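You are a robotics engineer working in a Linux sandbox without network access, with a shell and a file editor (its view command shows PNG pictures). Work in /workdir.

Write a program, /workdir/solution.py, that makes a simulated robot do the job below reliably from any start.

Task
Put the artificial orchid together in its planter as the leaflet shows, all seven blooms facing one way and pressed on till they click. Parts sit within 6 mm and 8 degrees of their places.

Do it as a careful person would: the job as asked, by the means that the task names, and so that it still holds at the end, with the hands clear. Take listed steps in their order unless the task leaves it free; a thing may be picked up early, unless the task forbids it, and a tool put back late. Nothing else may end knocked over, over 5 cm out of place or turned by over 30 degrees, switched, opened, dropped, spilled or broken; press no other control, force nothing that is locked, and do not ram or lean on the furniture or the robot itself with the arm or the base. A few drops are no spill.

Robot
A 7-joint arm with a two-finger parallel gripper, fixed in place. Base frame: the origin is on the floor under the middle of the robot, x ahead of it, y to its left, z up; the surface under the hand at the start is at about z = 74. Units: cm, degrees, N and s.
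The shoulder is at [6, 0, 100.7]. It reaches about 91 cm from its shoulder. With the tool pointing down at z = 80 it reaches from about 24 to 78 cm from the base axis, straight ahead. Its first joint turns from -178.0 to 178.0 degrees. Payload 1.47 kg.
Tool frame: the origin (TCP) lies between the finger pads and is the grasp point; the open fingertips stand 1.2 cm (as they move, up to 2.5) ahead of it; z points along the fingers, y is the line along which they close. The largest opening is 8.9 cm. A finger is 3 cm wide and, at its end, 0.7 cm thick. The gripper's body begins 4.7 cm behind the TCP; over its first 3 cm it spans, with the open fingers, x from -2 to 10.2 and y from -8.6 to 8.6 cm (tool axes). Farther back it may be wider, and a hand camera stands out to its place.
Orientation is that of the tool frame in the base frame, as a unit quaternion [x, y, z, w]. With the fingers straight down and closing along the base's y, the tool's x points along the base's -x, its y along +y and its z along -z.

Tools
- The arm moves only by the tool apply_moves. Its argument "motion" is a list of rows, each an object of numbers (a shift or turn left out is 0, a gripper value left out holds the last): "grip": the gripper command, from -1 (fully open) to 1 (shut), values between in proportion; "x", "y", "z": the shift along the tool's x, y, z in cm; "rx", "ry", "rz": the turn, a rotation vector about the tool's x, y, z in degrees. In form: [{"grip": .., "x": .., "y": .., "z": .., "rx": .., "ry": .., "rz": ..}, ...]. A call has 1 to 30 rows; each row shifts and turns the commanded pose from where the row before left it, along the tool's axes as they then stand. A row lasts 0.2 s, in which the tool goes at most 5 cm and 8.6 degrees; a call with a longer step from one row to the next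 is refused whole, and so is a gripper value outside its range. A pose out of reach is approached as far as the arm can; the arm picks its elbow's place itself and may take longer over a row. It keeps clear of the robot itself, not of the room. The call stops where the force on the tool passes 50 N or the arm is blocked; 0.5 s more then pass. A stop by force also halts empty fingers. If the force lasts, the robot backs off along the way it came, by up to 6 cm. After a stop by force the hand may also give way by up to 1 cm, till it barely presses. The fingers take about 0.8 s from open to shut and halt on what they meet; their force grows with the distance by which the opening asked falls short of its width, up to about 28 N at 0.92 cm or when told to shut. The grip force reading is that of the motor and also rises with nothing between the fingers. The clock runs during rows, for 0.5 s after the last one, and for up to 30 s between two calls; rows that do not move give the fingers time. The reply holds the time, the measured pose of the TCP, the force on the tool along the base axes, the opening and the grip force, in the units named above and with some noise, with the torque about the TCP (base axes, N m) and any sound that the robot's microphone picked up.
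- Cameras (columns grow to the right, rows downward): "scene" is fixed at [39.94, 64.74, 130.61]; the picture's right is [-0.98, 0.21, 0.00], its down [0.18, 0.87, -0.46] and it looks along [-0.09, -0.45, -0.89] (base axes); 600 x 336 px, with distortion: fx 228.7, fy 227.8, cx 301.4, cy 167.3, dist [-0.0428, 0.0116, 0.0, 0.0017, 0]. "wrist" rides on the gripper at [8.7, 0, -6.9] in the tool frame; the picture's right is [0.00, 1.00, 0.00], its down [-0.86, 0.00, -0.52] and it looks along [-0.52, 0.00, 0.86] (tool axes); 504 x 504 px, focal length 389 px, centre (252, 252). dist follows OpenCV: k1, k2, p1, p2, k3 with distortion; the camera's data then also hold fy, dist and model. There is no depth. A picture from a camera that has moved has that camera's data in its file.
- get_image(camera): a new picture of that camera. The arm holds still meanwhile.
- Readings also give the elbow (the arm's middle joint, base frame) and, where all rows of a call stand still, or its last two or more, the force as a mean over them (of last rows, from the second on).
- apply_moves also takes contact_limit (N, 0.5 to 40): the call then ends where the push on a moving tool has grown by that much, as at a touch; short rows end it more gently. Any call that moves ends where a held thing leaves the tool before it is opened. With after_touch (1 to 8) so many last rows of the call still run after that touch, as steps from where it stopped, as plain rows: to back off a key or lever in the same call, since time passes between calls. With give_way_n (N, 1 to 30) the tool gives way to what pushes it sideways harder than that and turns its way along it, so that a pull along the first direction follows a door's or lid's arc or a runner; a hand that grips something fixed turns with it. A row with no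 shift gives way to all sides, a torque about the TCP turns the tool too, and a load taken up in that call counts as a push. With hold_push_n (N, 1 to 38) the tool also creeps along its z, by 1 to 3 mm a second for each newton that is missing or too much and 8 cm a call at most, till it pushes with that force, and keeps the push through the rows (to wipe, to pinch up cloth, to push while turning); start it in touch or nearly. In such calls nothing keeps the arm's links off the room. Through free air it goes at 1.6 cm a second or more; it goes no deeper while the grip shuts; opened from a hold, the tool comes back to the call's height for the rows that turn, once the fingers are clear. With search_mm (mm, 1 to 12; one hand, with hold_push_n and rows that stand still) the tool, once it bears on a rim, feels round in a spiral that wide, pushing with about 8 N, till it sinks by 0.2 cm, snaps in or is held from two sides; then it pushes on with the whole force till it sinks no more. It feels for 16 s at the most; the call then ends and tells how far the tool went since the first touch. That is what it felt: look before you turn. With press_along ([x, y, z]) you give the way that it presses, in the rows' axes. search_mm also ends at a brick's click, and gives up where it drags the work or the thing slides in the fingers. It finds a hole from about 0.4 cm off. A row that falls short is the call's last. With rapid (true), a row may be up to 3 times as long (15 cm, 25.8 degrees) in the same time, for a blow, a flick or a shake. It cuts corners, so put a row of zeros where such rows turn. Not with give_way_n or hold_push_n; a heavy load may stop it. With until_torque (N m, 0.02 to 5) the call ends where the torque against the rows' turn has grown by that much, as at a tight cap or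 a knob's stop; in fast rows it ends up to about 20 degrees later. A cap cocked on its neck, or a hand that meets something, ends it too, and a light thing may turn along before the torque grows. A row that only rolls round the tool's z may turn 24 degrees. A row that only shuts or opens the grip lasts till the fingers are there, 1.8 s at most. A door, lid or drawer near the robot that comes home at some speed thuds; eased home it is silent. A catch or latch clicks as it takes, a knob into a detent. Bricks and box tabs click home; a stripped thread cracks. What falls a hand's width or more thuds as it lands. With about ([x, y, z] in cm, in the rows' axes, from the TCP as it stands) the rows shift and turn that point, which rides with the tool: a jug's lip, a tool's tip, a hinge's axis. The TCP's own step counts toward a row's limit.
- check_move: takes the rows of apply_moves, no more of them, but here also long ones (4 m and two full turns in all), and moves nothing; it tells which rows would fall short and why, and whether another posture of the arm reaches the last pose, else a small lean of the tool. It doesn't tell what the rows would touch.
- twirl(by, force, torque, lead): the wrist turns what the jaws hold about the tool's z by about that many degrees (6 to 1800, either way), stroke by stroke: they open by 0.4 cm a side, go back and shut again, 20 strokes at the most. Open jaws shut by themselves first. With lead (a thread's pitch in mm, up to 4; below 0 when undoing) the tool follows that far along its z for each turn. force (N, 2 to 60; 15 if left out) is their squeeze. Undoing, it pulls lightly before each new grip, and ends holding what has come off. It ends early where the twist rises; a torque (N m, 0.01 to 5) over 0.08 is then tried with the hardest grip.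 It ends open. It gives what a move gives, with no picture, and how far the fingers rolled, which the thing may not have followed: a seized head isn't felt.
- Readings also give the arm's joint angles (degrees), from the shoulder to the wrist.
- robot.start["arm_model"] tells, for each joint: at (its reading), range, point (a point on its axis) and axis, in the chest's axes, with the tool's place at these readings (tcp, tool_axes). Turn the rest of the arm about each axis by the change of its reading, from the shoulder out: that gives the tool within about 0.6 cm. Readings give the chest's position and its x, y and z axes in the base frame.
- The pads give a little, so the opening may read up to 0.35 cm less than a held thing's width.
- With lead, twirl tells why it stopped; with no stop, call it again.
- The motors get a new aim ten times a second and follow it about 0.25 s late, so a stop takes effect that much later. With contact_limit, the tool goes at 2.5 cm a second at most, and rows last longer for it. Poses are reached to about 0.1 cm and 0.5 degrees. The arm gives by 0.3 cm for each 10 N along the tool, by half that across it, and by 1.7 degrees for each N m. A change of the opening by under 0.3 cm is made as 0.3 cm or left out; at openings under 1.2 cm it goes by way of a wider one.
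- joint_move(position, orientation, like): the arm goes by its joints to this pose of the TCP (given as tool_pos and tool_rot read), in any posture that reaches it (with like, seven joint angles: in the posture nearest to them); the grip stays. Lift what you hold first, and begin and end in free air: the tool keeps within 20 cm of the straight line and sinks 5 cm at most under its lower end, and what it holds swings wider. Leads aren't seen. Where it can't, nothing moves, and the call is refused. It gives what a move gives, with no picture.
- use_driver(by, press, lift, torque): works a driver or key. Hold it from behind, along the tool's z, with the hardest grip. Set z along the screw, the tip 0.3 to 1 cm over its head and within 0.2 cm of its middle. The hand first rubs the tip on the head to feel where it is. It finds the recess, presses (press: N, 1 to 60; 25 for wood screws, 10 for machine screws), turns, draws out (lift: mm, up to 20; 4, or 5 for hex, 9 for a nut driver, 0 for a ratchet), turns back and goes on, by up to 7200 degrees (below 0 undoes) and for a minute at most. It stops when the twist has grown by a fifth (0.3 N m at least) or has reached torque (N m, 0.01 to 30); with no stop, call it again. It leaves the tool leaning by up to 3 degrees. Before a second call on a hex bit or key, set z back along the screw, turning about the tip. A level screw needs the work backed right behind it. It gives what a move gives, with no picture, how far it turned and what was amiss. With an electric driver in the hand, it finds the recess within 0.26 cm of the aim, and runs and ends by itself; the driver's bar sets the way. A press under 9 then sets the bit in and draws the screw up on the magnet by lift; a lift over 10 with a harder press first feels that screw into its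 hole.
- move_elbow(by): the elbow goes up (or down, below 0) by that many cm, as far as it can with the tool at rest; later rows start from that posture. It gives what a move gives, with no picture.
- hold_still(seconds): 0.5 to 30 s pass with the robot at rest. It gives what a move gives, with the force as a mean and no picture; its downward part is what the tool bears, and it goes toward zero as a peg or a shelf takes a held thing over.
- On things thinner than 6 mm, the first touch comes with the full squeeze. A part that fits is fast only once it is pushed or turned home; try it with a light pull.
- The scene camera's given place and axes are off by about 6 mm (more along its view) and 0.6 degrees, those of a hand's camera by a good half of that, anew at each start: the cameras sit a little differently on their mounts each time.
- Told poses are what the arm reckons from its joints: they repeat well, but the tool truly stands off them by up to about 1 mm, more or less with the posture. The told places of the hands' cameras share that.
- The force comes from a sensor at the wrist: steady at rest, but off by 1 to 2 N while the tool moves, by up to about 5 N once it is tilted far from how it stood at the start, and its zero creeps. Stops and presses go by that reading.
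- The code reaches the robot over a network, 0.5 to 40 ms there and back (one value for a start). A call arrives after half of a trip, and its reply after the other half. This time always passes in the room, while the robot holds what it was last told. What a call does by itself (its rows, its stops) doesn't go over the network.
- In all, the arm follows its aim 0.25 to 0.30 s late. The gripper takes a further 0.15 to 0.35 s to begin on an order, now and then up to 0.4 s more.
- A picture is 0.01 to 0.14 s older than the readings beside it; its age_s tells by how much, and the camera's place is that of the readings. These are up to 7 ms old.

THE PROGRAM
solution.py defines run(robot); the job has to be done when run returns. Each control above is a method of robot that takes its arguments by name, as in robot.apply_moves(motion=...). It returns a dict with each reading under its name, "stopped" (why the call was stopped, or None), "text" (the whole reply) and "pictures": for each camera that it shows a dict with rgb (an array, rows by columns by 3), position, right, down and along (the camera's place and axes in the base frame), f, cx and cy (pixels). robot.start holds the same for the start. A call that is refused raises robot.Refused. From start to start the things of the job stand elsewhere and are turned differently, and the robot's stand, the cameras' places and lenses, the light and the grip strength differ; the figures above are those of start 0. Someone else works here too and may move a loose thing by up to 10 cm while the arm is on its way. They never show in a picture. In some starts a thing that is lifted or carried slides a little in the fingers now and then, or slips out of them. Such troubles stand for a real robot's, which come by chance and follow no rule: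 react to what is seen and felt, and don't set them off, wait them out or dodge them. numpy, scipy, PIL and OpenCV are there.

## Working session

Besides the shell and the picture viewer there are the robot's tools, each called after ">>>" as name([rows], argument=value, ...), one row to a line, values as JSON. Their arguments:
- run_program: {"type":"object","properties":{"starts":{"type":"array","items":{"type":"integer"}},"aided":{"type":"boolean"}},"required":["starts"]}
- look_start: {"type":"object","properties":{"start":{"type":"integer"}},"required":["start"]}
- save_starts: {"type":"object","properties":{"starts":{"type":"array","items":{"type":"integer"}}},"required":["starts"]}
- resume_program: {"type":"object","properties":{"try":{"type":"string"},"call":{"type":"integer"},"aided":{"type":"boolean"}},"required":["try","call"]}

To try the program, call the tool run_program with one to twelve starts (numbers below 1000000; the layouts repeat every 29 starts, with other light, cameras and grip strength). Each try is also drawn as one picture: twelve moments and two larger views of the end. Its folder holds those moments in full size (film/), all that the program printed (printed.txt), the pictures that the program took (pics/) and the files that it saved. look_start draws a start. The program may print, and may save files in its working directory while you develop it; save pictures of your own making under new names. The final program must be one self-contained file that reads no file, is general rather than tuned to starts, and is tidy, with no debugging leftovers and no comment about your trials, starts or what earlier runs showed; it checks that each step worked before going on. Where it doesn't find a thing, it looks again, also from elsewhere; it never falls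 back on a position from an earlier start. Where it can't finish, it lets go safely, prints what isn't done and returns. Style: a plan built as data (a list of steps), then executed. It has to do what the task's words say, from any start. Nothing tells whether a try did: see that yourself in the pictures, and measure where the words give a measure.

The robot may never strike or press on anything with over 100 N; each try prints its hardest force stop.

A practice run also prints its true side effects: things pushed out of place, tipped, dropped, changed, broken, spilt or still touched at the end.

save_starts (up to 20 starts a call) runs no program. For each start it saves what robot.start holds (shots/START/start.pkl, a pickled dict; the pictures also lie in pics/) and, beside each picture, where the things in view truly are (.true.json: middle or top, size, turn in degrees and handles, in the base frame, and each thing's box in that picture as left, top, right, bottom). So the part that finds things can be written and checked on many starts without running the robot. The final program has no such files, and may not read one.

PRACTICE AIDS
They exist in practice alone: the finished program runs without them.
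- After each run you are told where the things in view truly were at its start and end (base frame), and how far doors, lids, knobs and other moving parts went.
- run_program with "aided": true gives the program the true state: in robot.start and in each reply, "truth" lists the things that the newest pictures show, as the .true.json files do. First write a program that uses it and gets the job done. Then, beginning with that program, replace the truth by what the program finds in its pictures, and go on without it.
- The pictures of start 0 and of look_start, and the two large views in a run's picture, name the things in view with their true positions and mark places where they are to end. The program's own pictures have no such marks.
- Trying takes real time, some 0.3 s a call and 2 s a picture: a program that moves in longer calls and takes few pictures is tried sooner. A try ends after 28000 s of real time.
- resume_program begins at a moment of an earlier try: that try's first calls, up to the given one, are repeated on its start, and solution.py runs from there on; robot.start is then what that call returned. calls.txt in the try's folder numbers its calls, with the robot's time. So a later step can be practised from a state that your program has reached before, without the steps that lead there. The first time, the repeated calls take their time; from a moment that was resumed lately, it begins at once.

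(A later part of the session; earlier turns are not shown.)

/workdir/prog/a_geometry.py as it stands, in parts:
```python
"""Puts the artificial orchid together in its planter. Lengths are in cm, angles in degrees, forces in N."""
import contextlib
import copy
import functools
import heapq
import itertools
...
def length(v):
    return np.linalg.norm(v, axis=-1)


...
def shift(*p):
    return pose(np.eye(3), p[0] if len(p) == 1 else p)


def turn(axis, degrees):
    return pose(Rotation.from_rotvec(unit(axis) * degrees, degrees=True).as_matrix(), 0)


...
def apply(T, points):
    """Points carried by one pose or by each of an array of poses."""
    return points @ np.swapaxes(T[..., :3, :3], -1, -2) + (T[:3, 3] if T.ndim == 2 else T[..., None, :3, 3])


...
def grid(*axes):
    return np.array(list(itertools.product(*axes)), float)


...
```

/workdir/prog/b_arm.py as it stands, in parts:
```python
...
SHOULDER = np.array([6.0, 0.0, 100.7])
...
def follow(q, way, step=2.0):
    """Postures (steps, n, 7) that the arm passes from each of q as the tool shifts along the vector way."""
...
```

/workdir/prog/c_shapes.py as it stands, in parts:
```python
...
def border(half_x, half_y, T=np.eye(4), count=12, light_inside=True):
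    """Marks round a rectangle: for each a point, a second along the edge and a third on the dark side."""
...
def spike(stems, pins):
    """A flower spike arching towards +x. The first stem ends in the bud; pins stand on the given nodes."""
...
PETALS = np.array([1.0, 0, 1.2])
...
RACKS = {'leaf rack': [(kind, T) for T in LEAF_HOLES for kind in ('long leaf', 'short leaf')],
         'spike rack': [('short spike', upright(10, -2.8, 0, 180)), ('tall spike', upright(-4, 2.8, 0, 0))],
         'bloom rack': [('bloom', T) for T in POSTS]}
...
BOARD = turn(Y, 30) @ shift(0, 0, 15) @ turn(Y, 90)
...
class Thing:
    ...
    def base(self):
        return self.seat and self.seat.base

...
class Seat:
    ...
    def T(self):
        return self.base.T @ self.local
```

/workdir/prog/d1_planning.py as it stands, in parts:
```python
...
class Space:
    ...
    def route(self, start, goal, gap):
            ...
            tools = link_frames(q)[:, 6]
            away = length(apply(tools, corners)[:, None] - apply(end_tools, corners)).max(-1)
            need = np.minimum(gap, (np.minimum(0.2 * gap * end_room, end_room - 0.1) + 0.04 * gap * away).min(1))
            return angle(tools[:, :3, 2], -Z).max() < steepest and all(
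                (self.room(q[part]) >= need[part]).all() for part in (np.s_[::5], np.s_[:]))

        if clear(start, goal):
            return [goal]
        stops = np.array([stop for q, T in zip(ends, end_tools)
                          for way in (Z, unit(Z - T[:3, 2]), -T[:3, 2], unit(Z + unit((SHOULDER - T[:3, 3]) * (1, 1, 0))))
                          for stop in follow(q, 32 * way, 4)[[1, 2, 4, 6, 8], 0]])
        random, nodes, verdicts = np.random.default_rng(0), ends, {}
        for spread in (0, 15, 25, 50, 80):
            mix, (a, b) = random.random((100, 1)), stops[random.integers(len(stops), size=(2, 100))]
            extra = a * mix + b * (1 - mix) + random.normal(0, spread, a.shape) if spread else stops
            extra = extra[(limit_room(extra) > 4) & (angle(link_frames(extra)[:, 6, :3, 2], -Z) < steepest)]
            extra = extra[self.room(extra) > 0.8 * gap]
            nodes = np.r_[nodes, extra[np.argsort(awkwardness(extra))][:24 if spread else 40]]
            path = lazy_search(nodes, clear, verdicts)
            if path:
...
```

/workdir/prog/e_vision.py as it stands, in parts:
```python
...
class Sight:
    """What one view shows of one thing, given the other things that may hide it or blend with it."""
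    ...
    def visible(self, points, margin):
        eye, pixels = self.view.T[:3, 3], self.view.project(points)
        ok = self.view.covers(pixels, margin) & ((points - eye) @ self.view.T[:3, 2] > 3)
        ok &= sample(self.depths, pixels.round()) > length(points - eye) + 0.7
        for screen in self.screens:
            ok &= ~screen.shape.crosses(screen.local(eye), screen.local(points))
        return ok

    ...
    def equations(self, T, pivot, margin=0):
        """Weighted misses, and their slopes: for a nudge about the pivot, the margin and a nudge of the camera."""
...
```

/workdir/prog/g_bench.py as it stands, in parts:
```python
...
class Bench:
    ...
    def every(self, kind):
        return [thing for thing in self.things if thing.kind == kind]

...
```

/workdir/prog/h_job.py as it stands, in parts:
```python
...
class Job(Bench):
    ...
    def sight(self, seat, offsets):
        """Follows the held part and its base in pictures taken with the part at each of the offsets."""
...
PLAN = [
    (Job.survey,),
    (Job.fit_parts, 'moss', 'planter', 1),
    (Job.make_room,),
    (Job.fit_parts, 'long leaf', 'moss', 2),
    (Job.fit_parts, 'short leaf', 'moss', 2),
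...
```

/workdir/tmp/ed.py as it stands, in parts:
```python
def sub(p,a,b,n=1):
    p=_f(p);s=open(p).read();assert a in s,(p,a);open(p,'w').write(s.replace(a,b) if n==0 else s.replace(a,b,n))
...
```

```bash
cd /workdir && cat prog/h_job.py
```

```text
# ---------------------------------------------------------------- the job
JOINTS = {  # how deep a part goes in, the push that means a touch, and the offsets from which its seat is sighted
    'moss': (2.57, 6, [(0, 7, 5), (0, 0, 5), (0, 0, 3.3)]),
    'leaf': (PEG, 2, [(0, 0, 4.5), (0, 0, 8), (0, 0, 2.6)]),
    'spike': (PEG, 2, [(0, 0, 4.5), (0, 0, 8), (0, 0, 2.6)]),
    'bloom': (PIN_TOP - PIN_FOOT, 2, [(0, 0, 3), (0, 0, 7), (0, 0, 1.25)]),
}
AIMS = {sort: [(0, 0)] * 2 + [(size * cos(azimuth), size * sin(azimuth)) for azimuth in (0, 120, 240)]
        for sort, size in (('moss', 0.1), ('leaf', 0.2), ('spike', 0.45), ('bloom', 0.1))}  # for each try at a seat
REST_HEIGHT = 1.3
FACING = {'short spike': 90, 'tall spike': -90}


def overreach(moss, socket):
    """By how much the pins would be out of easy reach with the short spike in that socket of the moss."""
    pins = np.concatenate([apply(moss @ SOCKETS['spike'][i], SHAPES[kind].seats)
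                           for kind, i in (('short spike', socket), ('tall spike', 1 - socket))]) - SHOULDER
    return np.maximum(0, np.hypot(length(pins[:, :2]) - 7.6, pins[:, 2] + 29.5) - 61.4).sum()


def overhang(moss, bloom):
    """By how much the finished orchid would stand in the way of a hand over that bloom."""
    x, y, _ = apply(inverse(moss), bloom.place)
    return max(0, 11 - math.hypot(max(0, abs(x) - 17), y))


def best_sides(part):
    """Groups of directions in a part, the best first, that may point up as it is laid on the table."""
    if part.sort == 'leaf':
        return [[resting_up(part.shape, side) for side in (Y, -Y)]]
    if part.sort == 'bloom':
        return [[sin(tilt) * side - cos(tilt) * X for side in (Y, -Y)] for tilt in (0, 30, 50)]
    return [[cos(tilt) * side + sin(tilt) * Z for side in (Y, -Y)] for tilt in (0, 25, 45) if part.sort == 'spike']


def settled(shape, T):
    """The pose that a part takes on the table when it is let go at pose T."""
    up, middle = T[:3, :3] @ resting_up(shape, resting_up(shape, T[2, :3])), apply(T, shape.middle)
    T = shift(middle) @ turn(np.cross(up, Z), angle(up, Z)) @ shift(-middle) @ T
    return raised(T, TABLE - apply(T, shape.hull)[:, 2].min())


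class Job(Bench):
    """The steps of the assembly. Each one checks its outcome and raises Trouble if that is not as it should be."""

    def vacant(self, seats):
        return [seat for seat in seats if all(length(thing.place - seat.T[:3, 3]) > 1.2
                                              for thing in self.things if thing.base is seat.base)]

    def seats(self, kind, base):
        """The seats that the next part of that kind may take."""
        if kind == 'moss':
            return self.vacant([Seat(base, upright(0, 0, MOSS_HEIGHT, yaw)) for yaw in (0, 180)])
        if kind == 'bloom':
            pins = sorted(base.shape.seats, key=lambda pin: pin[2])
            return self.vacant([Seat(base, upright(*pin, FACING[base.kind])) for pin in pins])[:1]
        if kind == 'short spike':
            costs = [overreach(base.T, socket) for socket in (0, 1)]
            return [Seat(base, T) for T, cost in zip(SOCKETS['spike'], costs) if cost < min(costs) + 1]
        return self.vacant([Seat(base, T) for T in SOCKETS.get(kind, SOCKETS['spike'])])

    def stands(self, part):
        """The places in the racks where a part can wait to be gripped anew."""
        seats = [Seat(rack, local @ turn(Z, yaw)) for rack in self.things if rack.kind in RACKS
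                 for local in {T.tobytes(): T for kind, T in RACKS[rack.kind]
                               if (kind == 'bloom') == (part.kind == 'bloom')}.values()
                 for yaw in (0, 90, 180, 270) if part.kind != 'moss']
        return [seat for seat in seats if all(apart(seat.T, T)[0] > 2 or apart(seat.T, T)[1] > 20 for T in self.shunned)
                and lift_room(part.at(seat.T), self.besides(part, seat.base)) > 0.8]

    def rests(self, part, ups):
        """Roomy places on the table where a part can be laid with one of those directions of its own up."""
        spots = np.array([polar(radius, azimuth, 0) for radius, azimuth in grid(range(38, 69, 3), range(-60, 100, 3))])
        points, room, seats = thin_out(part.shape.skin, 1.5), self.the('room'), []
        others, column = self.besides(part, room), np.outer(TABLE + np.array([11, 18, 25]), Z)
        merits = ball_room(others, spots[:, None] + column, np.full(3, 9)) - 0.1 * np.abs(length(spots) - 53)
        merits += 0.5 * np.minimum(self.inland(spots), 10)
        for up, yaw in itertools.product(ups, range(0, 360, 45)):
            T = turn(Z, yaw) @ inverse(frame(up, np.roll(up, 1) + 0.1, part.shape.middle))
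            T[2, 3] += TABLE + REST_HEIGHT - apply(T, part.shape.hull)[:, 2].min()
            lying = spots[:, None] + apply(T, points)
            on_table = np.flatnonzero((self.inland(lying).min(1) > 0) & (self.inland(spots) > 5))
            gaps = ball_room(others, lying[on_table], np.zeros(len(points)))
            order = np.argsort(-gaps - 0.7 * merits[on_table])
            free = spots[on_table[order[gaps[order] > 1.5]]]
            for _ in range(3):
                seats += [Seat(room, shift(spot) @ T) for spot in free[:1]]
                free = free[length(free - free[:1]) > 8]
        return seats

    # ---- planning
    def plan(self, part, seats):
        return plan_transfer(part, seats, self.besides(part), self.arm.joints, self.carried)

    def plan_over(self, part, stops, onward, penalty):
        """A transfer to one of the stops from which the part can go on to a seat in the onward lists, if any."""
        for _ in range(6):
            first = self.plan(part, stops)
            if not first:
                return None
            T = first.seat.T
            there = Thing(part.kind, settled(part.shape, T) if first.seat.base.kind == 'room' else T)
            second = cheapest(plan_transfer(there, seats, self.besides(part), self.arm.joints) for seats in onward)
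            if second or not onward:
                first.cost += penalty + (second.cost if second else 0)
                return first
            stops = [stop for stop in stops if stop is not first.seat]
        return None

    def plan_over_rack(self, part, seats):
        return self.plan_over(part, self.stands(part), [seats], 30)

    def plan_over_table(self, part, seats):
        """A transfer that lays a part where it is easier to take: with a better side up, or else as it lies now."""
        better = [self.rests(part, ups) for ups in best_sides(part)]
        same = [rest for rest in self.rests(part, [part.T[2, :3]]) if length((rest.T[:3, 3] - part.place)[:2]) > 6]
        checks = [seats, self.stands(part)] if part.kind == 'bloom' else []
        for stops, onward in [(stops, checks) for stops in better] + [(same, better[-1:]), (same, [])]:
            transfer = self.plan_over(part, stops, onward, 250)
            if transfer:
                return transfer
        return None

    def delay(self, part):
        """A cost that puts off a part that gave trouble, and brings forward a bloom that will be hard to get at."""
        if part.kind != 'bloom':
            return 40 * part.failures
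        return 40 * part.failures - 25 * overhang(self.the('moss').T, part) - (0 if part.seat else 900)

    def choose(self, kind, seats):
        """The next transfer that brings a part of that kind nearer to one of the seats."""
        parts = [self.held] if self.held else [part for part in self.every(kind) if not part.base or part.base.kind in RACKS]
        if not parts:
            raise Trouble(f'no {kind} is to be seen')
        for part in parts:
            if not (part.seat or part.examined or self.held):
                self.examine(part)
        best, setbacks = None, self.carried.attempts // 2 if self.held else 0
        plans = [(self.plan, 80), (self.plan_over_rack, 300), (self.plan_over_table, 450)]
        for rank, (plan, good_enough) in enumerate(plans):
            for part in sorted(parts, key=lambda part: (self.delay(part), length(part.place - SHOULDER))):
                transfer = plan(part, seats) if not best or best.cost > good_enough else None
                if transfer:
                    transfer.cost += self.delay(part) - min(map(self.delay, parts)) + 600 * max(0, setbacks - rank)
                    best = cheapest([best, transfer])
        if not best:
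            raise Trouble(f'the hand has no way to put a {kind} in its place')
        return best

    # ---- handling
    def take(self, transfer):
        """Shuts the fingers on the part where it stands."""
        part, family, standoff = transfer.part, transfer.family, STANDOFF[transfer.part.sort]
        part.failures += 1
        self.arm.set_hand(family.opening)
        start, ways = pick_ways(part.T @ transfer.grasp @ family.skew, standoff)
        if not self.go([start], ways):
            raise Trouble(f'the arm cannot get to the {part.kind}')
        view, planned, part.examined = self.picture(), part.T, False
        if part.base and part.base.kind in RACKS:
            self.track(part.base, [view])
        if self.track(part, [view]) is False or apart(planned, part.T)[1] > 15:
            raise Trouble(f'the {part.kind} is not where it was')
        tool = part.T @ transfer.grasp @ family.skew
        part.missed.append(transfer.grasp)
        self.move(backed(tool, 0.8 * standoff), step=1, rest=0)
        if self.move(tool, step=0.5, contact_limit=4) and apart(self.arm.tool, tool)[0] > 0.4:
            self.move(backed(tool, standoff), step=1)
            raise Trouble(f'the fingers met something beside the {part.kind}')
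        self.arm.set_hand(0)
        if not max(0.15, family.width - 0.6) < self.arm.width < family.width + 0.6:
            self.arm.set_hand(family.opening)
            self.move(backed(tool, standoff), step=1)
            raise Trouble(f'the fingers did not close on the {part.kind}')
        x, _, z, _, lean, _ = offset(tool, self.arm.tool)
        transfer.grasp = transfer.grasp @ nudge([x, 0, z, 0, lean, 0])
        part.failures, part.missed = 0, []

    def pick(self, transfer):
        self.take(transfer)
        self.carried, transfer.part.seat = transfer, None
        self.move(raised(self.arm.tool, STANDOFF[transfer.part.sort]), step=1)
        self.track_hold(self.picture())

    def tool_for(self, seat, *shifted):
        """The tool pose that has the held part so far off its seat."""
        return seat.T @ shift(*shifted) @ self.carried.grasp

    def headroom(self, seat, low, high):
        """The greatest height, from low to high, to which the held part can be raised over its seat."""
        heights = np.arange(low, high + 0.1, 0.5)
        room = self.space(self.besides(seat.base)).tool_room([self.tool_for(seat, 0, 0, height) for height in heights])
        return heights[np.logical_and.accumulate(room > min(1, room[0]) - 0.1)][-1]

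    def sight(self, seat, offsets):
        """Follows the held part and its base in pictures taken with the part at each of the offsets."""
        views, known = [], False
        for away in offsets:
            if self.carried.blind and away[2] < STANDOFF['spike']:
                self.gauge(seat)
            before = self.arm.tool
            if self.move(self.tool_for(seat, *away), step=1, contact_limit=JOINTS[self.held.sort][1] + 3):
                self.move(before, step=1)
                raise Trouble(f'the {self.held.kind} met something on its way')
            views.append(self.picture())
            known |= self.track_hold(views[-1])
            if self.track(seat.base, views) is False:
                raise Trouble(f'the {seat.base.kind} is not where it was')
        if not known:
            raise Trouble(f'the pictures do not show how the {self.held.kind} lies in the hand')

    def gauge(self, seat):
        """Finds by a touch beside its socket how far down the held spike reaches."""
        self.move(self.tool_for(seat, 1.4, 0, PEG + 3), step=1, contact_limit=5)
        if self.move(self.tool_for(seat, 1.4, 0, PEG - 3), step=0.3, contact_limit=2):
            self.carried.grasp = shift(0, 0, offset(seat.T, self.held.T)[2] - PEG) @ self.carried.grasp
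        self.move(self.tool_for(seat, 1.4, 0, PEG + 0.6), step=0.5)

    def place(self, seat):
        """Brings the held part over its seat, sets it in and lets go."""
        part, standoff = self.held, STANDOFF[self.held.sort] + 2 * self.carried.blind
        depth, touch, offsets = JOINTS[part.sort]
        ways = place_ways(self.tool_for(seat, 0, 0, 0), standoff)[1]
        x, y, z = np.add(offsets[0], 2 * self.carried.blind * Z)
        self.carried.attempts += 1
        if not self.go([self.tool_for(seat, x, side * y, z) for side in ((1, -1) if y else (1,))], ways):
            raise Trouble(f'the arm cannot bring the {part.kind} to its place')
        high, low = self.headroom(seat, standoff, offsets[1][2]), offsets[2][2]
        self.sight(seat, [offset(seat.T, part.T)[:3], (0, 0, high), (0, 0, low)])
        for aim in AIMS[part.sort]:
            clicks = self.arm.clicks
            self.move(self.tool_for(seat, *aim, low - 0.1), step=0.3)
            self.move(self.tool_for(seat, *aim, -0.1), step=0.3, contact_limit=touch)
            if offset(seat.T, part.T)[2] > depth - 0.35:
                self.feel_for_hole(touch)
            if offset(seat.T, part.T)[2] < depth - 0.35:
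                if self.click_on(seat, clicks) if seat.base.sort == 'spike' else self.push_home(seat, depth):
                    return self.release(seat)
            part.failures += 1
            self.move(raised(self.arm.tool, standoff - offset(seat.T, part.T)[2]), step=0.7)
            self.sight(seat, [(0, 0, high), (0, 0, low)])
        self.move(self.tool_for(seat, 0, 0, high), step=1)
        raise Trouble(f'the {part.kind} does not go into its place')

    def lay_down(self, seat):
        """Lowers the held part to the table as far as the fingers allow, and lets go."""
        part, tool = self.held, self.tool_for(seat, 0, 0, 0)
        start, ways = place_ways(tool, STANDOFF[part.sort])
        if not self.go([start], ways):
            raise Trouble(f'the arm cannot lay the {part.kind} down')
        drop = min(REST_HEIGHT, hand_room(self.besides(), tool[None], self.carried.family.opening)[0] - 0.25)
        self.move(raised(tool, -drop), step=0.5, contact_limit=3)
        part.T = settled(part.shape, part.T)
        self.let_go()

    def let_go(self):
        transfer, self.carried = self.carried, None
        self.arm.set_hand(transfer.family.opening)
        self.move(backed(self.arm.tool, STANDOFF[transfer.part.sort]), step=1)

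    def feel_for_hole(self, push):
        unsure = self.carried.blind or self.held.sort == 'spike' and self.held.failures
        self.arm.call('apply_moves', motion=[{'grip': self.arm.grip}] * 3, hold_push_n=push,
                      search_mm=8 if unsure else 3, press_along=(-self.arm.tool[2, :3]).tolist())
        self.check_grip()

    def push_home(self, seat, depth):
        """Tells whether the part could be pushed to the bottom of its seat."""
        def rise():
            self.track_hold(self.picture())
            miss = offset(seat.T, self.held.T)
            return miss[2] if length(miss[:2]) < 2.2 and length(miss[3:]) < 15 else np.inf
        height = rise()
        if 0.25 < height < depth - 0.35:
            self.move(raised(self.arm.tool, -height - 0.1), step=0.2, contact_limit=8)
            height = rise()
        return height < 0.6

    def press(self, clicks, limit):
        """Presses down bit by bit till there is a new click, or the push is at its limit or has ceased to grow."""
        zero, pushes = self.arm.force[2], [-9, -9, -9, 0]
        while self.arm.clicks == clicks and pushes[-4] + 1 < pushes[-1] < limit:
            self.move(raised(self.arm.tool, -0.2), rest=2)
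            pushes.append(self.arm.force[2] - zero)
        for _ in range(4):
            if self.arm.force[2] - zero > 2.5:
                self.move(raised(self.arm.tool, (self.arm.force[2] - zero) / 18), rest=2)

    def click_on(self, seat, clicks):
        """Presses a bloom on, by the grip or else with the fingertips on its cap. Tells whether it clicked."""
        self.press(clicks, 22)
        if self.arm.clicks == clicks:
            view = self.picture()
            if self.track_hold(view) and self.track(seat.base, [view]) and apart(seat.T, self.held.T)[0] < 0.5:
                self.press_cap(seat, clicks)
        return self.arm.clicks > clicks

    def press_cap(self, seat, clicks):
        """Lets go of a bloom on its pin and presses its cap with the fingertips. Grips it again if that fails."""
        transfer, tool = self.carried, seat.T @ self.carried.planned
        tools = np.array([raised(tool, height) for height in np.arange(1, 5, 0.25)])
        above = tools[np.argmax(hand_room([self.held.at(seat.T)], tools, 0.9) > 0.1)]
        self.arm.set_hand(transfer.family.opening)
        self.move(raised(above, 0.6), step=0.5)
        self.arm.set_hand(0.9)
        self.move(raised(above, -0.8), step=0.3, contact_limit=2)
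        self.press(clicks, 28)
        self.move(raised(above, 0.6), step=0.5)
        if self.arm.clicks == clicks:
            self.arm.set_hand(transfer.family.opening)
            self.move(tool, step=0.3, contact_limit=3)
            self.arm.set_hand(0)
            transfer.grasp = rigid(inverse(seat.T) @ self.arm.tool)

    def seated(self, part, views):
        """Tells whether the part sits as it should, as far as the views show."""
        part.T = part.seat.T
        return self.track(part, views, (0.9, 0.5, 0.3, 0.15, 0.1), 0.35) is not False and part.sits_true

    def release(self, seat):
        part = self.held
        self.let_go()
        part.seat, part.failures, views = seat, 0, [self.picture()]
        if not self.seated(part, views) and not self.seated(part, self.look(part.middle, unlike=views)):
            part.failures += 1
            raise Trouble(f'the {part.kind} does not sit in its place')

    # ---- steps
    def fitted(self, kind, base):
        return [part for part in self.every(kind) if part.base and part.base.kind == base]

    def fit_parts(self, kind, base, count):
        """Fits parts of a kind to the base till it has so many."""
        for _ in range(4 * count):
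            if len(self.fitted(kind, base)) >= count:
                return
            seats = self.seats(kind, self.the(base))
            if not self.held:
                self.pick(self.choose(kind, seats))
            seat = self.choose(kind, seats).seat
            if seat.base.kind == 'room':
                self.lay_down(seat)
            else:
                self.shunned.append(seat.T)
                self.place(seat)
                self.shunned.pop()
        raise Trouble(f'no grip brings the {kind} to its place')

    def strain(self, moss):
        """How hard it would be to fit the blooms with the moss at that pose."""
        crowding = sorted(overhang(moss, bloom) for bloom in self.every('bloom'))
        crowding[-2:] = [max(0.3 * amount, amount - 1.5) for amount in crowding[-2:]]
        return min(overreach(moss, 0), overreach(moss, 1)) + sum(crowding)

    def make_room(self):
        """Slides the planter, by its moss, if the pins would be out of reach or the blooms hard to get at."""
        moss, planter = self.the('moss'), self.the('planter')
        for _ in range(3):
            if self.held or self.strain(moss.T) < 1.5 or len(self.family(moss)) > 5:
                return
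            transfer = plan_transfer(moss, [Seat(moss, np.eye(4))], self.besides(moss), self.arm.joints)
            goal = self.better_place(transfer, self.family(planter)) if transfer else None
            if goal is None:
                return
            self.take(transfer)
            self.move(goal @ transfer.grasp, step=0.6)
            self.relocate(moss, self.arm.tool @ inverse(transfer.grasp))
            self.arm.set_hand(transfer.family.opening)
            self.move(backed(self.arm.tool, STANDOFF['moss']), step=1)
            if not self.track(moss, [self.picture()]):
                raise Trouble('the planter did not follow the hand')

    def better_place(self, transfer, movers):
        """A pose of the moss that strains the arm less, and to which planter and hand have a free way, or None."""
        def cost(goal):
            distance, twist = apart(moss.T, goal)
            return 6 * self.strain(goal) + distance + 0.2 * twist

        def room(poses, points):
            return ball_room(others, apply(poses, points), np.zeros(len(points))).min()
        moss, others = transfer.part, self.besides(self.the('room'), *movers)
        body = thin_out(np.concatenate([moss.local(apply(thing.T, thing.shape.skin)) for thing in movers]), 1.0)
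        leaves = thin_out(np.concatenate([apply(T, SHAPES[kind].skin) for kind in ('long leaf', 'short leaf')
                                          for T in SOCKETS[kind]]), 1.0)
        goals = [shift(x, y, 0) @ moss.T @ turn(Z, yaw * math.hypot(x, y))
                 for x, y, yaw in grid(range(-24, 25, 2), range(-24, 25, 2), (0, -1, 1))]
        for goal in sorted(goals, key=cost):
            if cost(goal) > cost(moss.T) - 3:
                return None
            way = np.array(between(moss.T, goal, 8))
            if (room(way, body) > 1.2 and room(way[-1:], np.r_[body, leaves]) > 2 and self.inland(goal[:3, 3]) > 0
                    and hand_room(others, way @ transfer.grasp, transfer.family.opening).min() > 1.2):
                return goal
        return None

    def inspect(self):
        """Looks the orchid over from all round."""
        moss = self.the('moss')
        views = self.look(moss.place + 10 * Z, 3, 32)
        for part in self.family(moss):
            if self.track(part, views, enough=0.4) is False or not part.sits_true:
                part.failures += 1
                raise Trouble(f'a {part.kind} does not sit in its place')

    def give_up(self):
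        """Puts what the hand holds in a rack or on the table, and tells what is not done."""
        with contextlib.suppress(Trouble, self.arm.robot.Refused):
            transfer = self.held and self.plan(self.held, self.stands(self.held))
            if transfer:
                self.place(transfer.seat)
        with contextlib.suppress(Trouble, self.arm.robot.Refused):
            transfer = self.held and self.plan_over_table(self.held, [])
            if transfer:
                self.lay_down(transfer.seat)
        with contextlib.suppress(Trouble, self.arm.robot.Refused):
            if self.held:
                self.move(raised(self.arm.tool, TABLE - self.arm.tool[2, 3]), step=1, contact_limit=3)
                self.let_go()
        self.arm.move(raised(self.arm.tool, 8), step=1, contact_limit=5)
        for step, *arguments in PLAN:
            if step is Job.fit_parts and len(self.fitted(*arguments[:2])) < arguments[2]:
                kind, base, count = arguments
                print(f'Not done: the {base} has {len(self.fitted(kind, base))} of {count} of the part "{kind}".')
        print('The orchid has not passed its last check.')


PLAN = [
    (Job.survey,),
    (Job.fit_parts, 'moss', 'planter', 1),
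    (Job.make_room,),
    (Job.fit_parts, 'long leaf', 'moss', 2),
    (Job.fit_parts, 'short leaf', 'moss', 2),
    (Job.make_room,),
    (Job.fit_parts, 'short spike', 'moss', 1),
    (Job.fit_parts, 'bloom', 'short spike', 3),
    (Job.fit_parts, 'tall spike', 'moss', 1),
    (Job.fit_parts, 'bloom', 'tall spike', 4),
    (Job.inspect,),
]
PATIENCE = 6  # rounds of the plan in a row that may end with no further part fitted


def run(robot):
    """Goes through the plan, and after any trouble through it again; steps that are done do nothing."""
    job, most, idle = Job(robot), 0, 0
    while idle < PATIENCE:
        try:
            for step, *arguments in PLAN:
                step(job, *arguments)
        except (Trouble, robot.Refused) as trouble:
            print(f'Looking again: {trouble}.')
            fitted = sum(len(job.family(planter)) for planter in job.every('planter'))
            most, idle = max(most, fitted), 0 if fitted > most else idle + 1
        else:
            print('The orchid is put together.')
            return
    job.give_up()
```

```bash
cd /workdir && awk 'length>120 {print FILENAME":"FNR": "length": "$0}' prog/*.py; cat tmp/ed.py; cat mk.sh; python -m pyflakes --version 2>/dev/null; python -m pycodestyle --version 2>/dev/null; cat prog/*.py > tmp/final_try.py; python - <<'E'
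import ast,re
src=open('tmp/final_try.py').read()
t=ast.parse(src)
names=set()
for n in ast.walk(t):
    if isinstance(n,(ast.FunctionDef,ast.ClassDef)): names.add(n.name)
    if isinstance(n,ast.Assign):
        for tg in n.targets:
            for m in ast.walk(tg):
                if isinstance(m,ast.Name): names.add(m.id)
                if isinstance(m,ast.Attribute): names.add(m.attr)
    if isinstance(n,ast.arg): names.add(n.arg)
for nm in sorted(names):
    if len(re.findall(r'\b'+re.escape(nm)+r'\b',src))<2: print('once:',nm)
E
```

```text
prog/b_arm.py:133: 121:     finger += [grid([-0.65, 0.65], [0.95], [-4.6], [0.98]), grid([-0.6, 0.6], [1.8], [-5.4], [1.0]), [(0, 0.6, -6.2, 1)]]
prog/b_arm.py:135: 125:     knuckle = grid([-0.6, 0.6], [0], [0]) + np.array([(0, 0.1, 5.45), (0, 1.0, 4.9), (0, 1.8, 4.5), (0, 0.95, 3.3)])[:, None]
prog/b_arm.py:138: 130:     body = [grid([0], [-3, 0, 3], [-7], [2.6]), grid([-1, 1], [-4.1, 4.1], [-5.7], [1.1]), grid([0], [-1.8, 1.8], [-10.5], [3.7]),
prog/c_shapes.py:192: 121:     'tall spike': spike([[(0, 2.5), (0, 16.65), (0.4, 18.87), (1.4, 20.27), (6.7, 20.47), (11.9, 18.16), (14.17, 16.41)],
prog/c_shapes.py:204: 121:                      (shift(15.5, 0, 10), (3.2, 13, 10)), coloured=['green', 'pink'], marks=[border(15, 21, BOARD, 30)]),
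prog/d1_planning.py:99: 122:                           for way in (Z, unit(Z - T[:3, 2]), -T[:3, 2], unit(Z + unit((SHOULDER - T[:3, 3]) * (1, 1, 0))))
prog/e_vision.py:225: 126:         slopes = np.c_[push, np.radians(np.cross(lever, push)), np.ones(len(miss)), -pull, -np.radians(np.cross(local, pull))]
prog/e_vision.py:250: 122:             miss, slopes = map(np.concatenate, zip(*(sight.equations(T, pivot @ shift(v[:3]), v[6]) for sight in sights)))
prog/e_vision.py:475: 122:         middle, turns = shift(PETALS), [turn(X, roll) @ turn(Z, flip) for roll, flip in grid(range(0, 360, 72), (0, 180))]
prog/g_bench.py:183: 125:         self.carried.blind = part.sort == 'spike' and not Sight(view, part, []).visible(apply(part.T, [Z, 2.5 * Z]), 5).any()
prog/h_job.py:134: 125:         parts = [self.held] if self.held else [part for part in self.every(kind) if not part.base or part.base.kind in RACKS]

def sub(p,a,b,n=1):
    p=_f(p);s=open(p).read();assert a in s,(p,a);open(p,'w').write(s.replace(a,b) if n==0 else s.replace(a,b,n))
def cut(p,a,b,new):
    p=_f(p);s=open(p).read();i=s.index(a);j=s.index(b,i) if b else len(s);open(p,'w').write(s[:i]+new+s[j:])
def _f(p):
    import glob
    return p if '/' in p else glob.glob('/workdir/prog/'+p+'*')[0]
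cd /workdir; cat prog/*.py src/log.py > solution.py; python -c "import ast;ast.parse(open('solution.py').read())"
```

```bash
cd /workdir && python - <<'E'
exec(open('tmp/ed.py').read())
sub('a_','''"""Puts the artificial orchid together in its planter. Lengths are in cm, angles in degrees, forces in N."""''',
'''"""Puts the artificial orchid together in its planter. Lengths are in cm, angles in degrees, forces in N.

Every thing has a shape model, which is fitted to the edges in the hand camera's pictures. The same models give the
grasps and the clear ways for the arm. PLAN, at the end of the file, lists the steps in the leaflet's order.
"""''')
sub('b_','''    finger += [grid([-0.65, 0.65], [0.95], [-4.6], [0.98]), grid([-0.6, 0.6], [1.8], [-5.4], [1.0]), [(0, 0.6, -6.2, 1)]]
''','''    finger += [grid([-0.65, 0.65], [0.95], [-4.6], [0.98]), grid([-0.6, 0.6], [1.8], [-5.4], [1.0]),
               [(0, 0.6, -6.2, 1)]]
''')
sub('b_','''    knuckle = grid([-0.6, 0.6], [0], [0]) + np.array([(0, 0.1, 5.45), (0, 1.0, 4.9), (0, 1.8, 4.5), (0, 0.95, 3.3)])[:, None]
''','''    knuckle = np.array([(0, 0.1, 5.45), (0, 1.0, 4.9), (0, 1.8, 4.5), (0, 0.95, 3.3)])
    knuckle = knuckle[:, None] + grid([-0.6, 0.6], [0], [0])
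''')
sub('b_','''    body = [grid([0], [-3, 0, 3], [-7], [2.6]), grid([-1, 1], [-4.1, 4.1], [-5.7], [1.1]), grid([0], [-1.8, 1.8], [-10.5], [3.7]),
            [(0, 0, -14, 4.4), (-4, 0, -9.6, 2.3), (-4, 0, -11, 2.3)],
''','''    body = [grid([0], [-3, 0, 3], [-7], [2.6]), grid([-1, 1], [-4.1, 4.1], [-5.7], [1.1]),
            grid([0], [-1.8, 1.8], [-10.5], [3.7]), [(0, 0, -14, 4.4), (-4, 0, -9.6, 2.3), (-4, 0, -11, 2.3)],
''')
sub('c_','''    'tall spike': spike([[(0, 2.5), (0, 16.65), (0.4, 18.87), (1.4, 20.27), (6.7, 20.47), (11.9, 18.16), (14.17, 16.41)],
                         [(0, 15.5), (-2.04, 17.46), (-4, 18.16)]],
''','''    'tall spike': spike([[(0, 2.5), (0, 16.65), (0.4, 18.87), (1.4, 20.27), (6.7, 20.47), (11.9, 18.16),
                          (14.17, 16.41)], [(0, 15.5), (-2.04, 17.46), (-4, 18.16)]],
''')
sub('c_','''                     (shift(15.5, 0, 10), (3.2, 13, 10)), coloured=['green', 'pink'], marks=[border(15, 21, BOARD, 30)]),
''','''                     (shift(15.5, 0, 10), (3.2, 13, 10)), coloured=['green', 'pink'],
                     marks=[border(15, 21, BOARD, 30)]),
''')
sub('d1','''        stops = np.array([stop for q, T in zip(ends, end_tools)
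                          for way in (Z, unit(Z - T[:3, 2]), -T[:3, 2], unit(Z + unit((SHOULDER - T[:3, 3]) * (1, 1, 0))))
                          for stop in follow(q, 32 * way, 4)[[1, 2, 4, 6, 8], 0]])
''','''        stops = np.array([stop for q, T in zip(ends, end_tools)
                          for way in (Z, Z - T[:3, 2], -T[:3, 2], Z + unit((SHOULDER - T[:3, 3]) * (1, 1, 0)))
                          for stop in follow(q, 31.99 * unit(way), 4)[[1, 2, 4, 6, 8], 0]])
''')
sub('e_','''        slopes = np.c_[push, np.radians(np.cross(lever, push)), np.ones(len(miss)), -pull, -np.radians(np.cross(local, pull))]
''','''        slopes = np.c_[push, np.radians(np.cross(lever, push)), np.ones(len(miss)),
                       -pull, -np.radians(np.cross(local, pull))]
''')
sub('e_','''            miss, slopes = map(np.concatenate, zip(*(sight.equations(T, pivot @ shift(v[:3]), v[6]) for sight in sights)))
''','''            equations = [sight.equations(T, pivot @ shift(v[:3]), v[6]) for sight in sights]
            miss, slopes = map(np.concatenate, zip(*equations))
''')
sub('e_','''        middle, turns = shift(PETALS), [turn(X, roll) @ turn(Z, flip) for roll, flip in grid(range(0, 360, 72), (0, 180))]
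''','''        middle = shift(PETALS)
        turns = [turn(X, roll) @ turn(Z, flip) for roll, flip in grid(range(0, 360, 72), (0, 180))]
''')
sub('g_','''        self.carried.blind = part.sort == 'spike' and not Sight(view, part, []).visible(apply(part.T, [Z, 2.5 * Z]), 5).any()
''','''        foot = apply(part.T, [Z, 2.5 * Z])
        self.carried.blind = part.sort == 'spike' and not Sight(view, part, []).visible(foot, 5).any()
''')
sub('h_','''        parts = [self.held] if self.held else [part for part in self.every(kind) if not part.base or part.base.kind in RACKS]
''','''        spare = [part for part in self.every(kind) if not part.base or part.base.kind in RACKS]
        parts = [self.held] if self.held else spare
''')
E
sed -i 's/31.99 \* unit(way)/32 * unit(way)/' prog/d1_planning.py
python - <<'E'
import numpy as np, math
# is ceil(length(32*unit(way))/4) always 8 (or 9)? either is fine for index 8
def unit(v):
    v=np.asarray(v,float); return v/(np.linalg.norm(v)+1e-12)
r=np.random.default_rng(0)
print({math.ceil(np.linalg.norm(32*unit(r.normal(size=3)))/4) for _ in range(10000)})
E
tail -c 300 prog/a_geometry.py | cat -A | tail -4; for f in prog/*.py; do echo $f; head -3 $f | cut -c1-80; tail -3 $f | cut -c1-80; done | head -80
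```

```text
{8}
        gap = np.minimum(gap if len(chosen) > 1 else np.inf, length(points - chosen[-1]))$
    return np.array(chosen)$
$
$
prog/a_geometry.py
"""Puts the artificial orchid together in its planter. Lengths are in cm, angles

Every thing has a shape model, which is fitted to the edges in the hand camera's
    return np.array(chosen)


prog/b_arm.py
# ---------------------------------------------------------------- the arm and t
SHOULDER = np.array([6.0, 0.0, 100.7])
LINKS = [(0, 0, 0), (0, -90, 0), (0, 90, 29.3), (5.25, 90, 0), (7.75, 90, 34.25)
    return np.concatenate([finger, finger * (1, -1, 1, 1)] + body)


prog/c_shapes.py
# ---------------------------------------------------------------- the things
class Block:
    """A thing made of boxes, each a pose and half sizes, with marks: edges wher
    @property
    def T(self):
        return self.base.T @ self.local
prog/d1_planning.py
# ---------------------------------------------------------------- keeping clear
FAR = 6.0

    return None


prog/d2_grasps.py
# ---------------------------------------------------------------- grasps
class Grasps:
    """Tool poses in a part's frame, with the part's width there, the opening to
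            if option.cost < (best.cost if best else np.inf):
                best, budget = option, min(budget, len(known) + 40)
    return best
prog/e_vision.py
# ---------------------------------------------------------------- pictures
MOUNT = frame((-0.517, 0, 0.856), (-0.856, 0, -0.517), (8.68, 0, -6.93))

    return sorted(guesses, key=lambda guess: -guess.score)


prog/f_control.py
# ---------------------------------------------------------------- moving the ro
class Arm:
    """Moves the robot and keeps its last reading."""
                return False
            done = ahead
        return True
prog/g_bench.py


# ---------------------------------------------------------------- keeping track
        colours = {COLOURS[kind.split()[-1]] for kind in self.missing()}
        return ([spot for colour in sorted(colours) for spot in stray_spots(view
                + [rack.place + 3 * Z for rack in self.racks_of(self.missing())]
prog/h_job.py


# ---------------------------------------------------------------- the job
            print('The orchid is put together.')
            return
    job.give_up()
```

```bash
cd /workdir && python - <<'E'
exec(open('tmp/ed.py').read())
import glob
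sub('h_','''        except (Trouble, robot.Refused) as trouble:
''','''        except (Trouble, robot.Refused, ValueError) as trouble:  # ValueError: a fit had nothing to go by
''')
fs=sorted(glob.glob('prog/*.py'))
for i,f in enumerate(fs):
    s=open(f).read().strip('\n')
    open(f,'w').write(s+('\n\n\n' if i<len(fs)-1 else '\n'))
E
cat > mkf.sh <<'E'
cd /workdir; cat prog/*.py > solution.py; python -c "import ast;ast.parse(open('solution.py').read())"
E
sh mkf.sh; awk 'length>120' solution.py | wc -l; wc solution.py; grep -n "open(\|truth\|pickle\|import os\|print(" solution.py; time python -c "import solution"; cp -r prog tmp/bak/prog_051; rm -rf __pycache__
python - <<'E'
for s in [116,117,118,119,120,122,123,124,125,126,127,128,140,141,142,143,144]: print(s,s%29,end='; ')
E
```

```text
0
  2274  14001 112675 solution.py
2240:                print(f'Not done: the {base} has {len(self.fitted(kind, base))} of {count} of the part "{kind}".')
2241:        print('The orchid has not passed its last check.')
2268:            print(f'Looking again: {trouble}.')
2272:            print('The orchid is put together.')
116 0; 117 1; 118 2; 119 3; 120 4; 122 6; 123 7; 124 8; 125 9; 126 10; 127 11; 128 12; 140 24; 141 25; 142 26; 143 27; 144 28; 
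real	0m1.213s
user	0m1.209s
sys	0m0.087s
```

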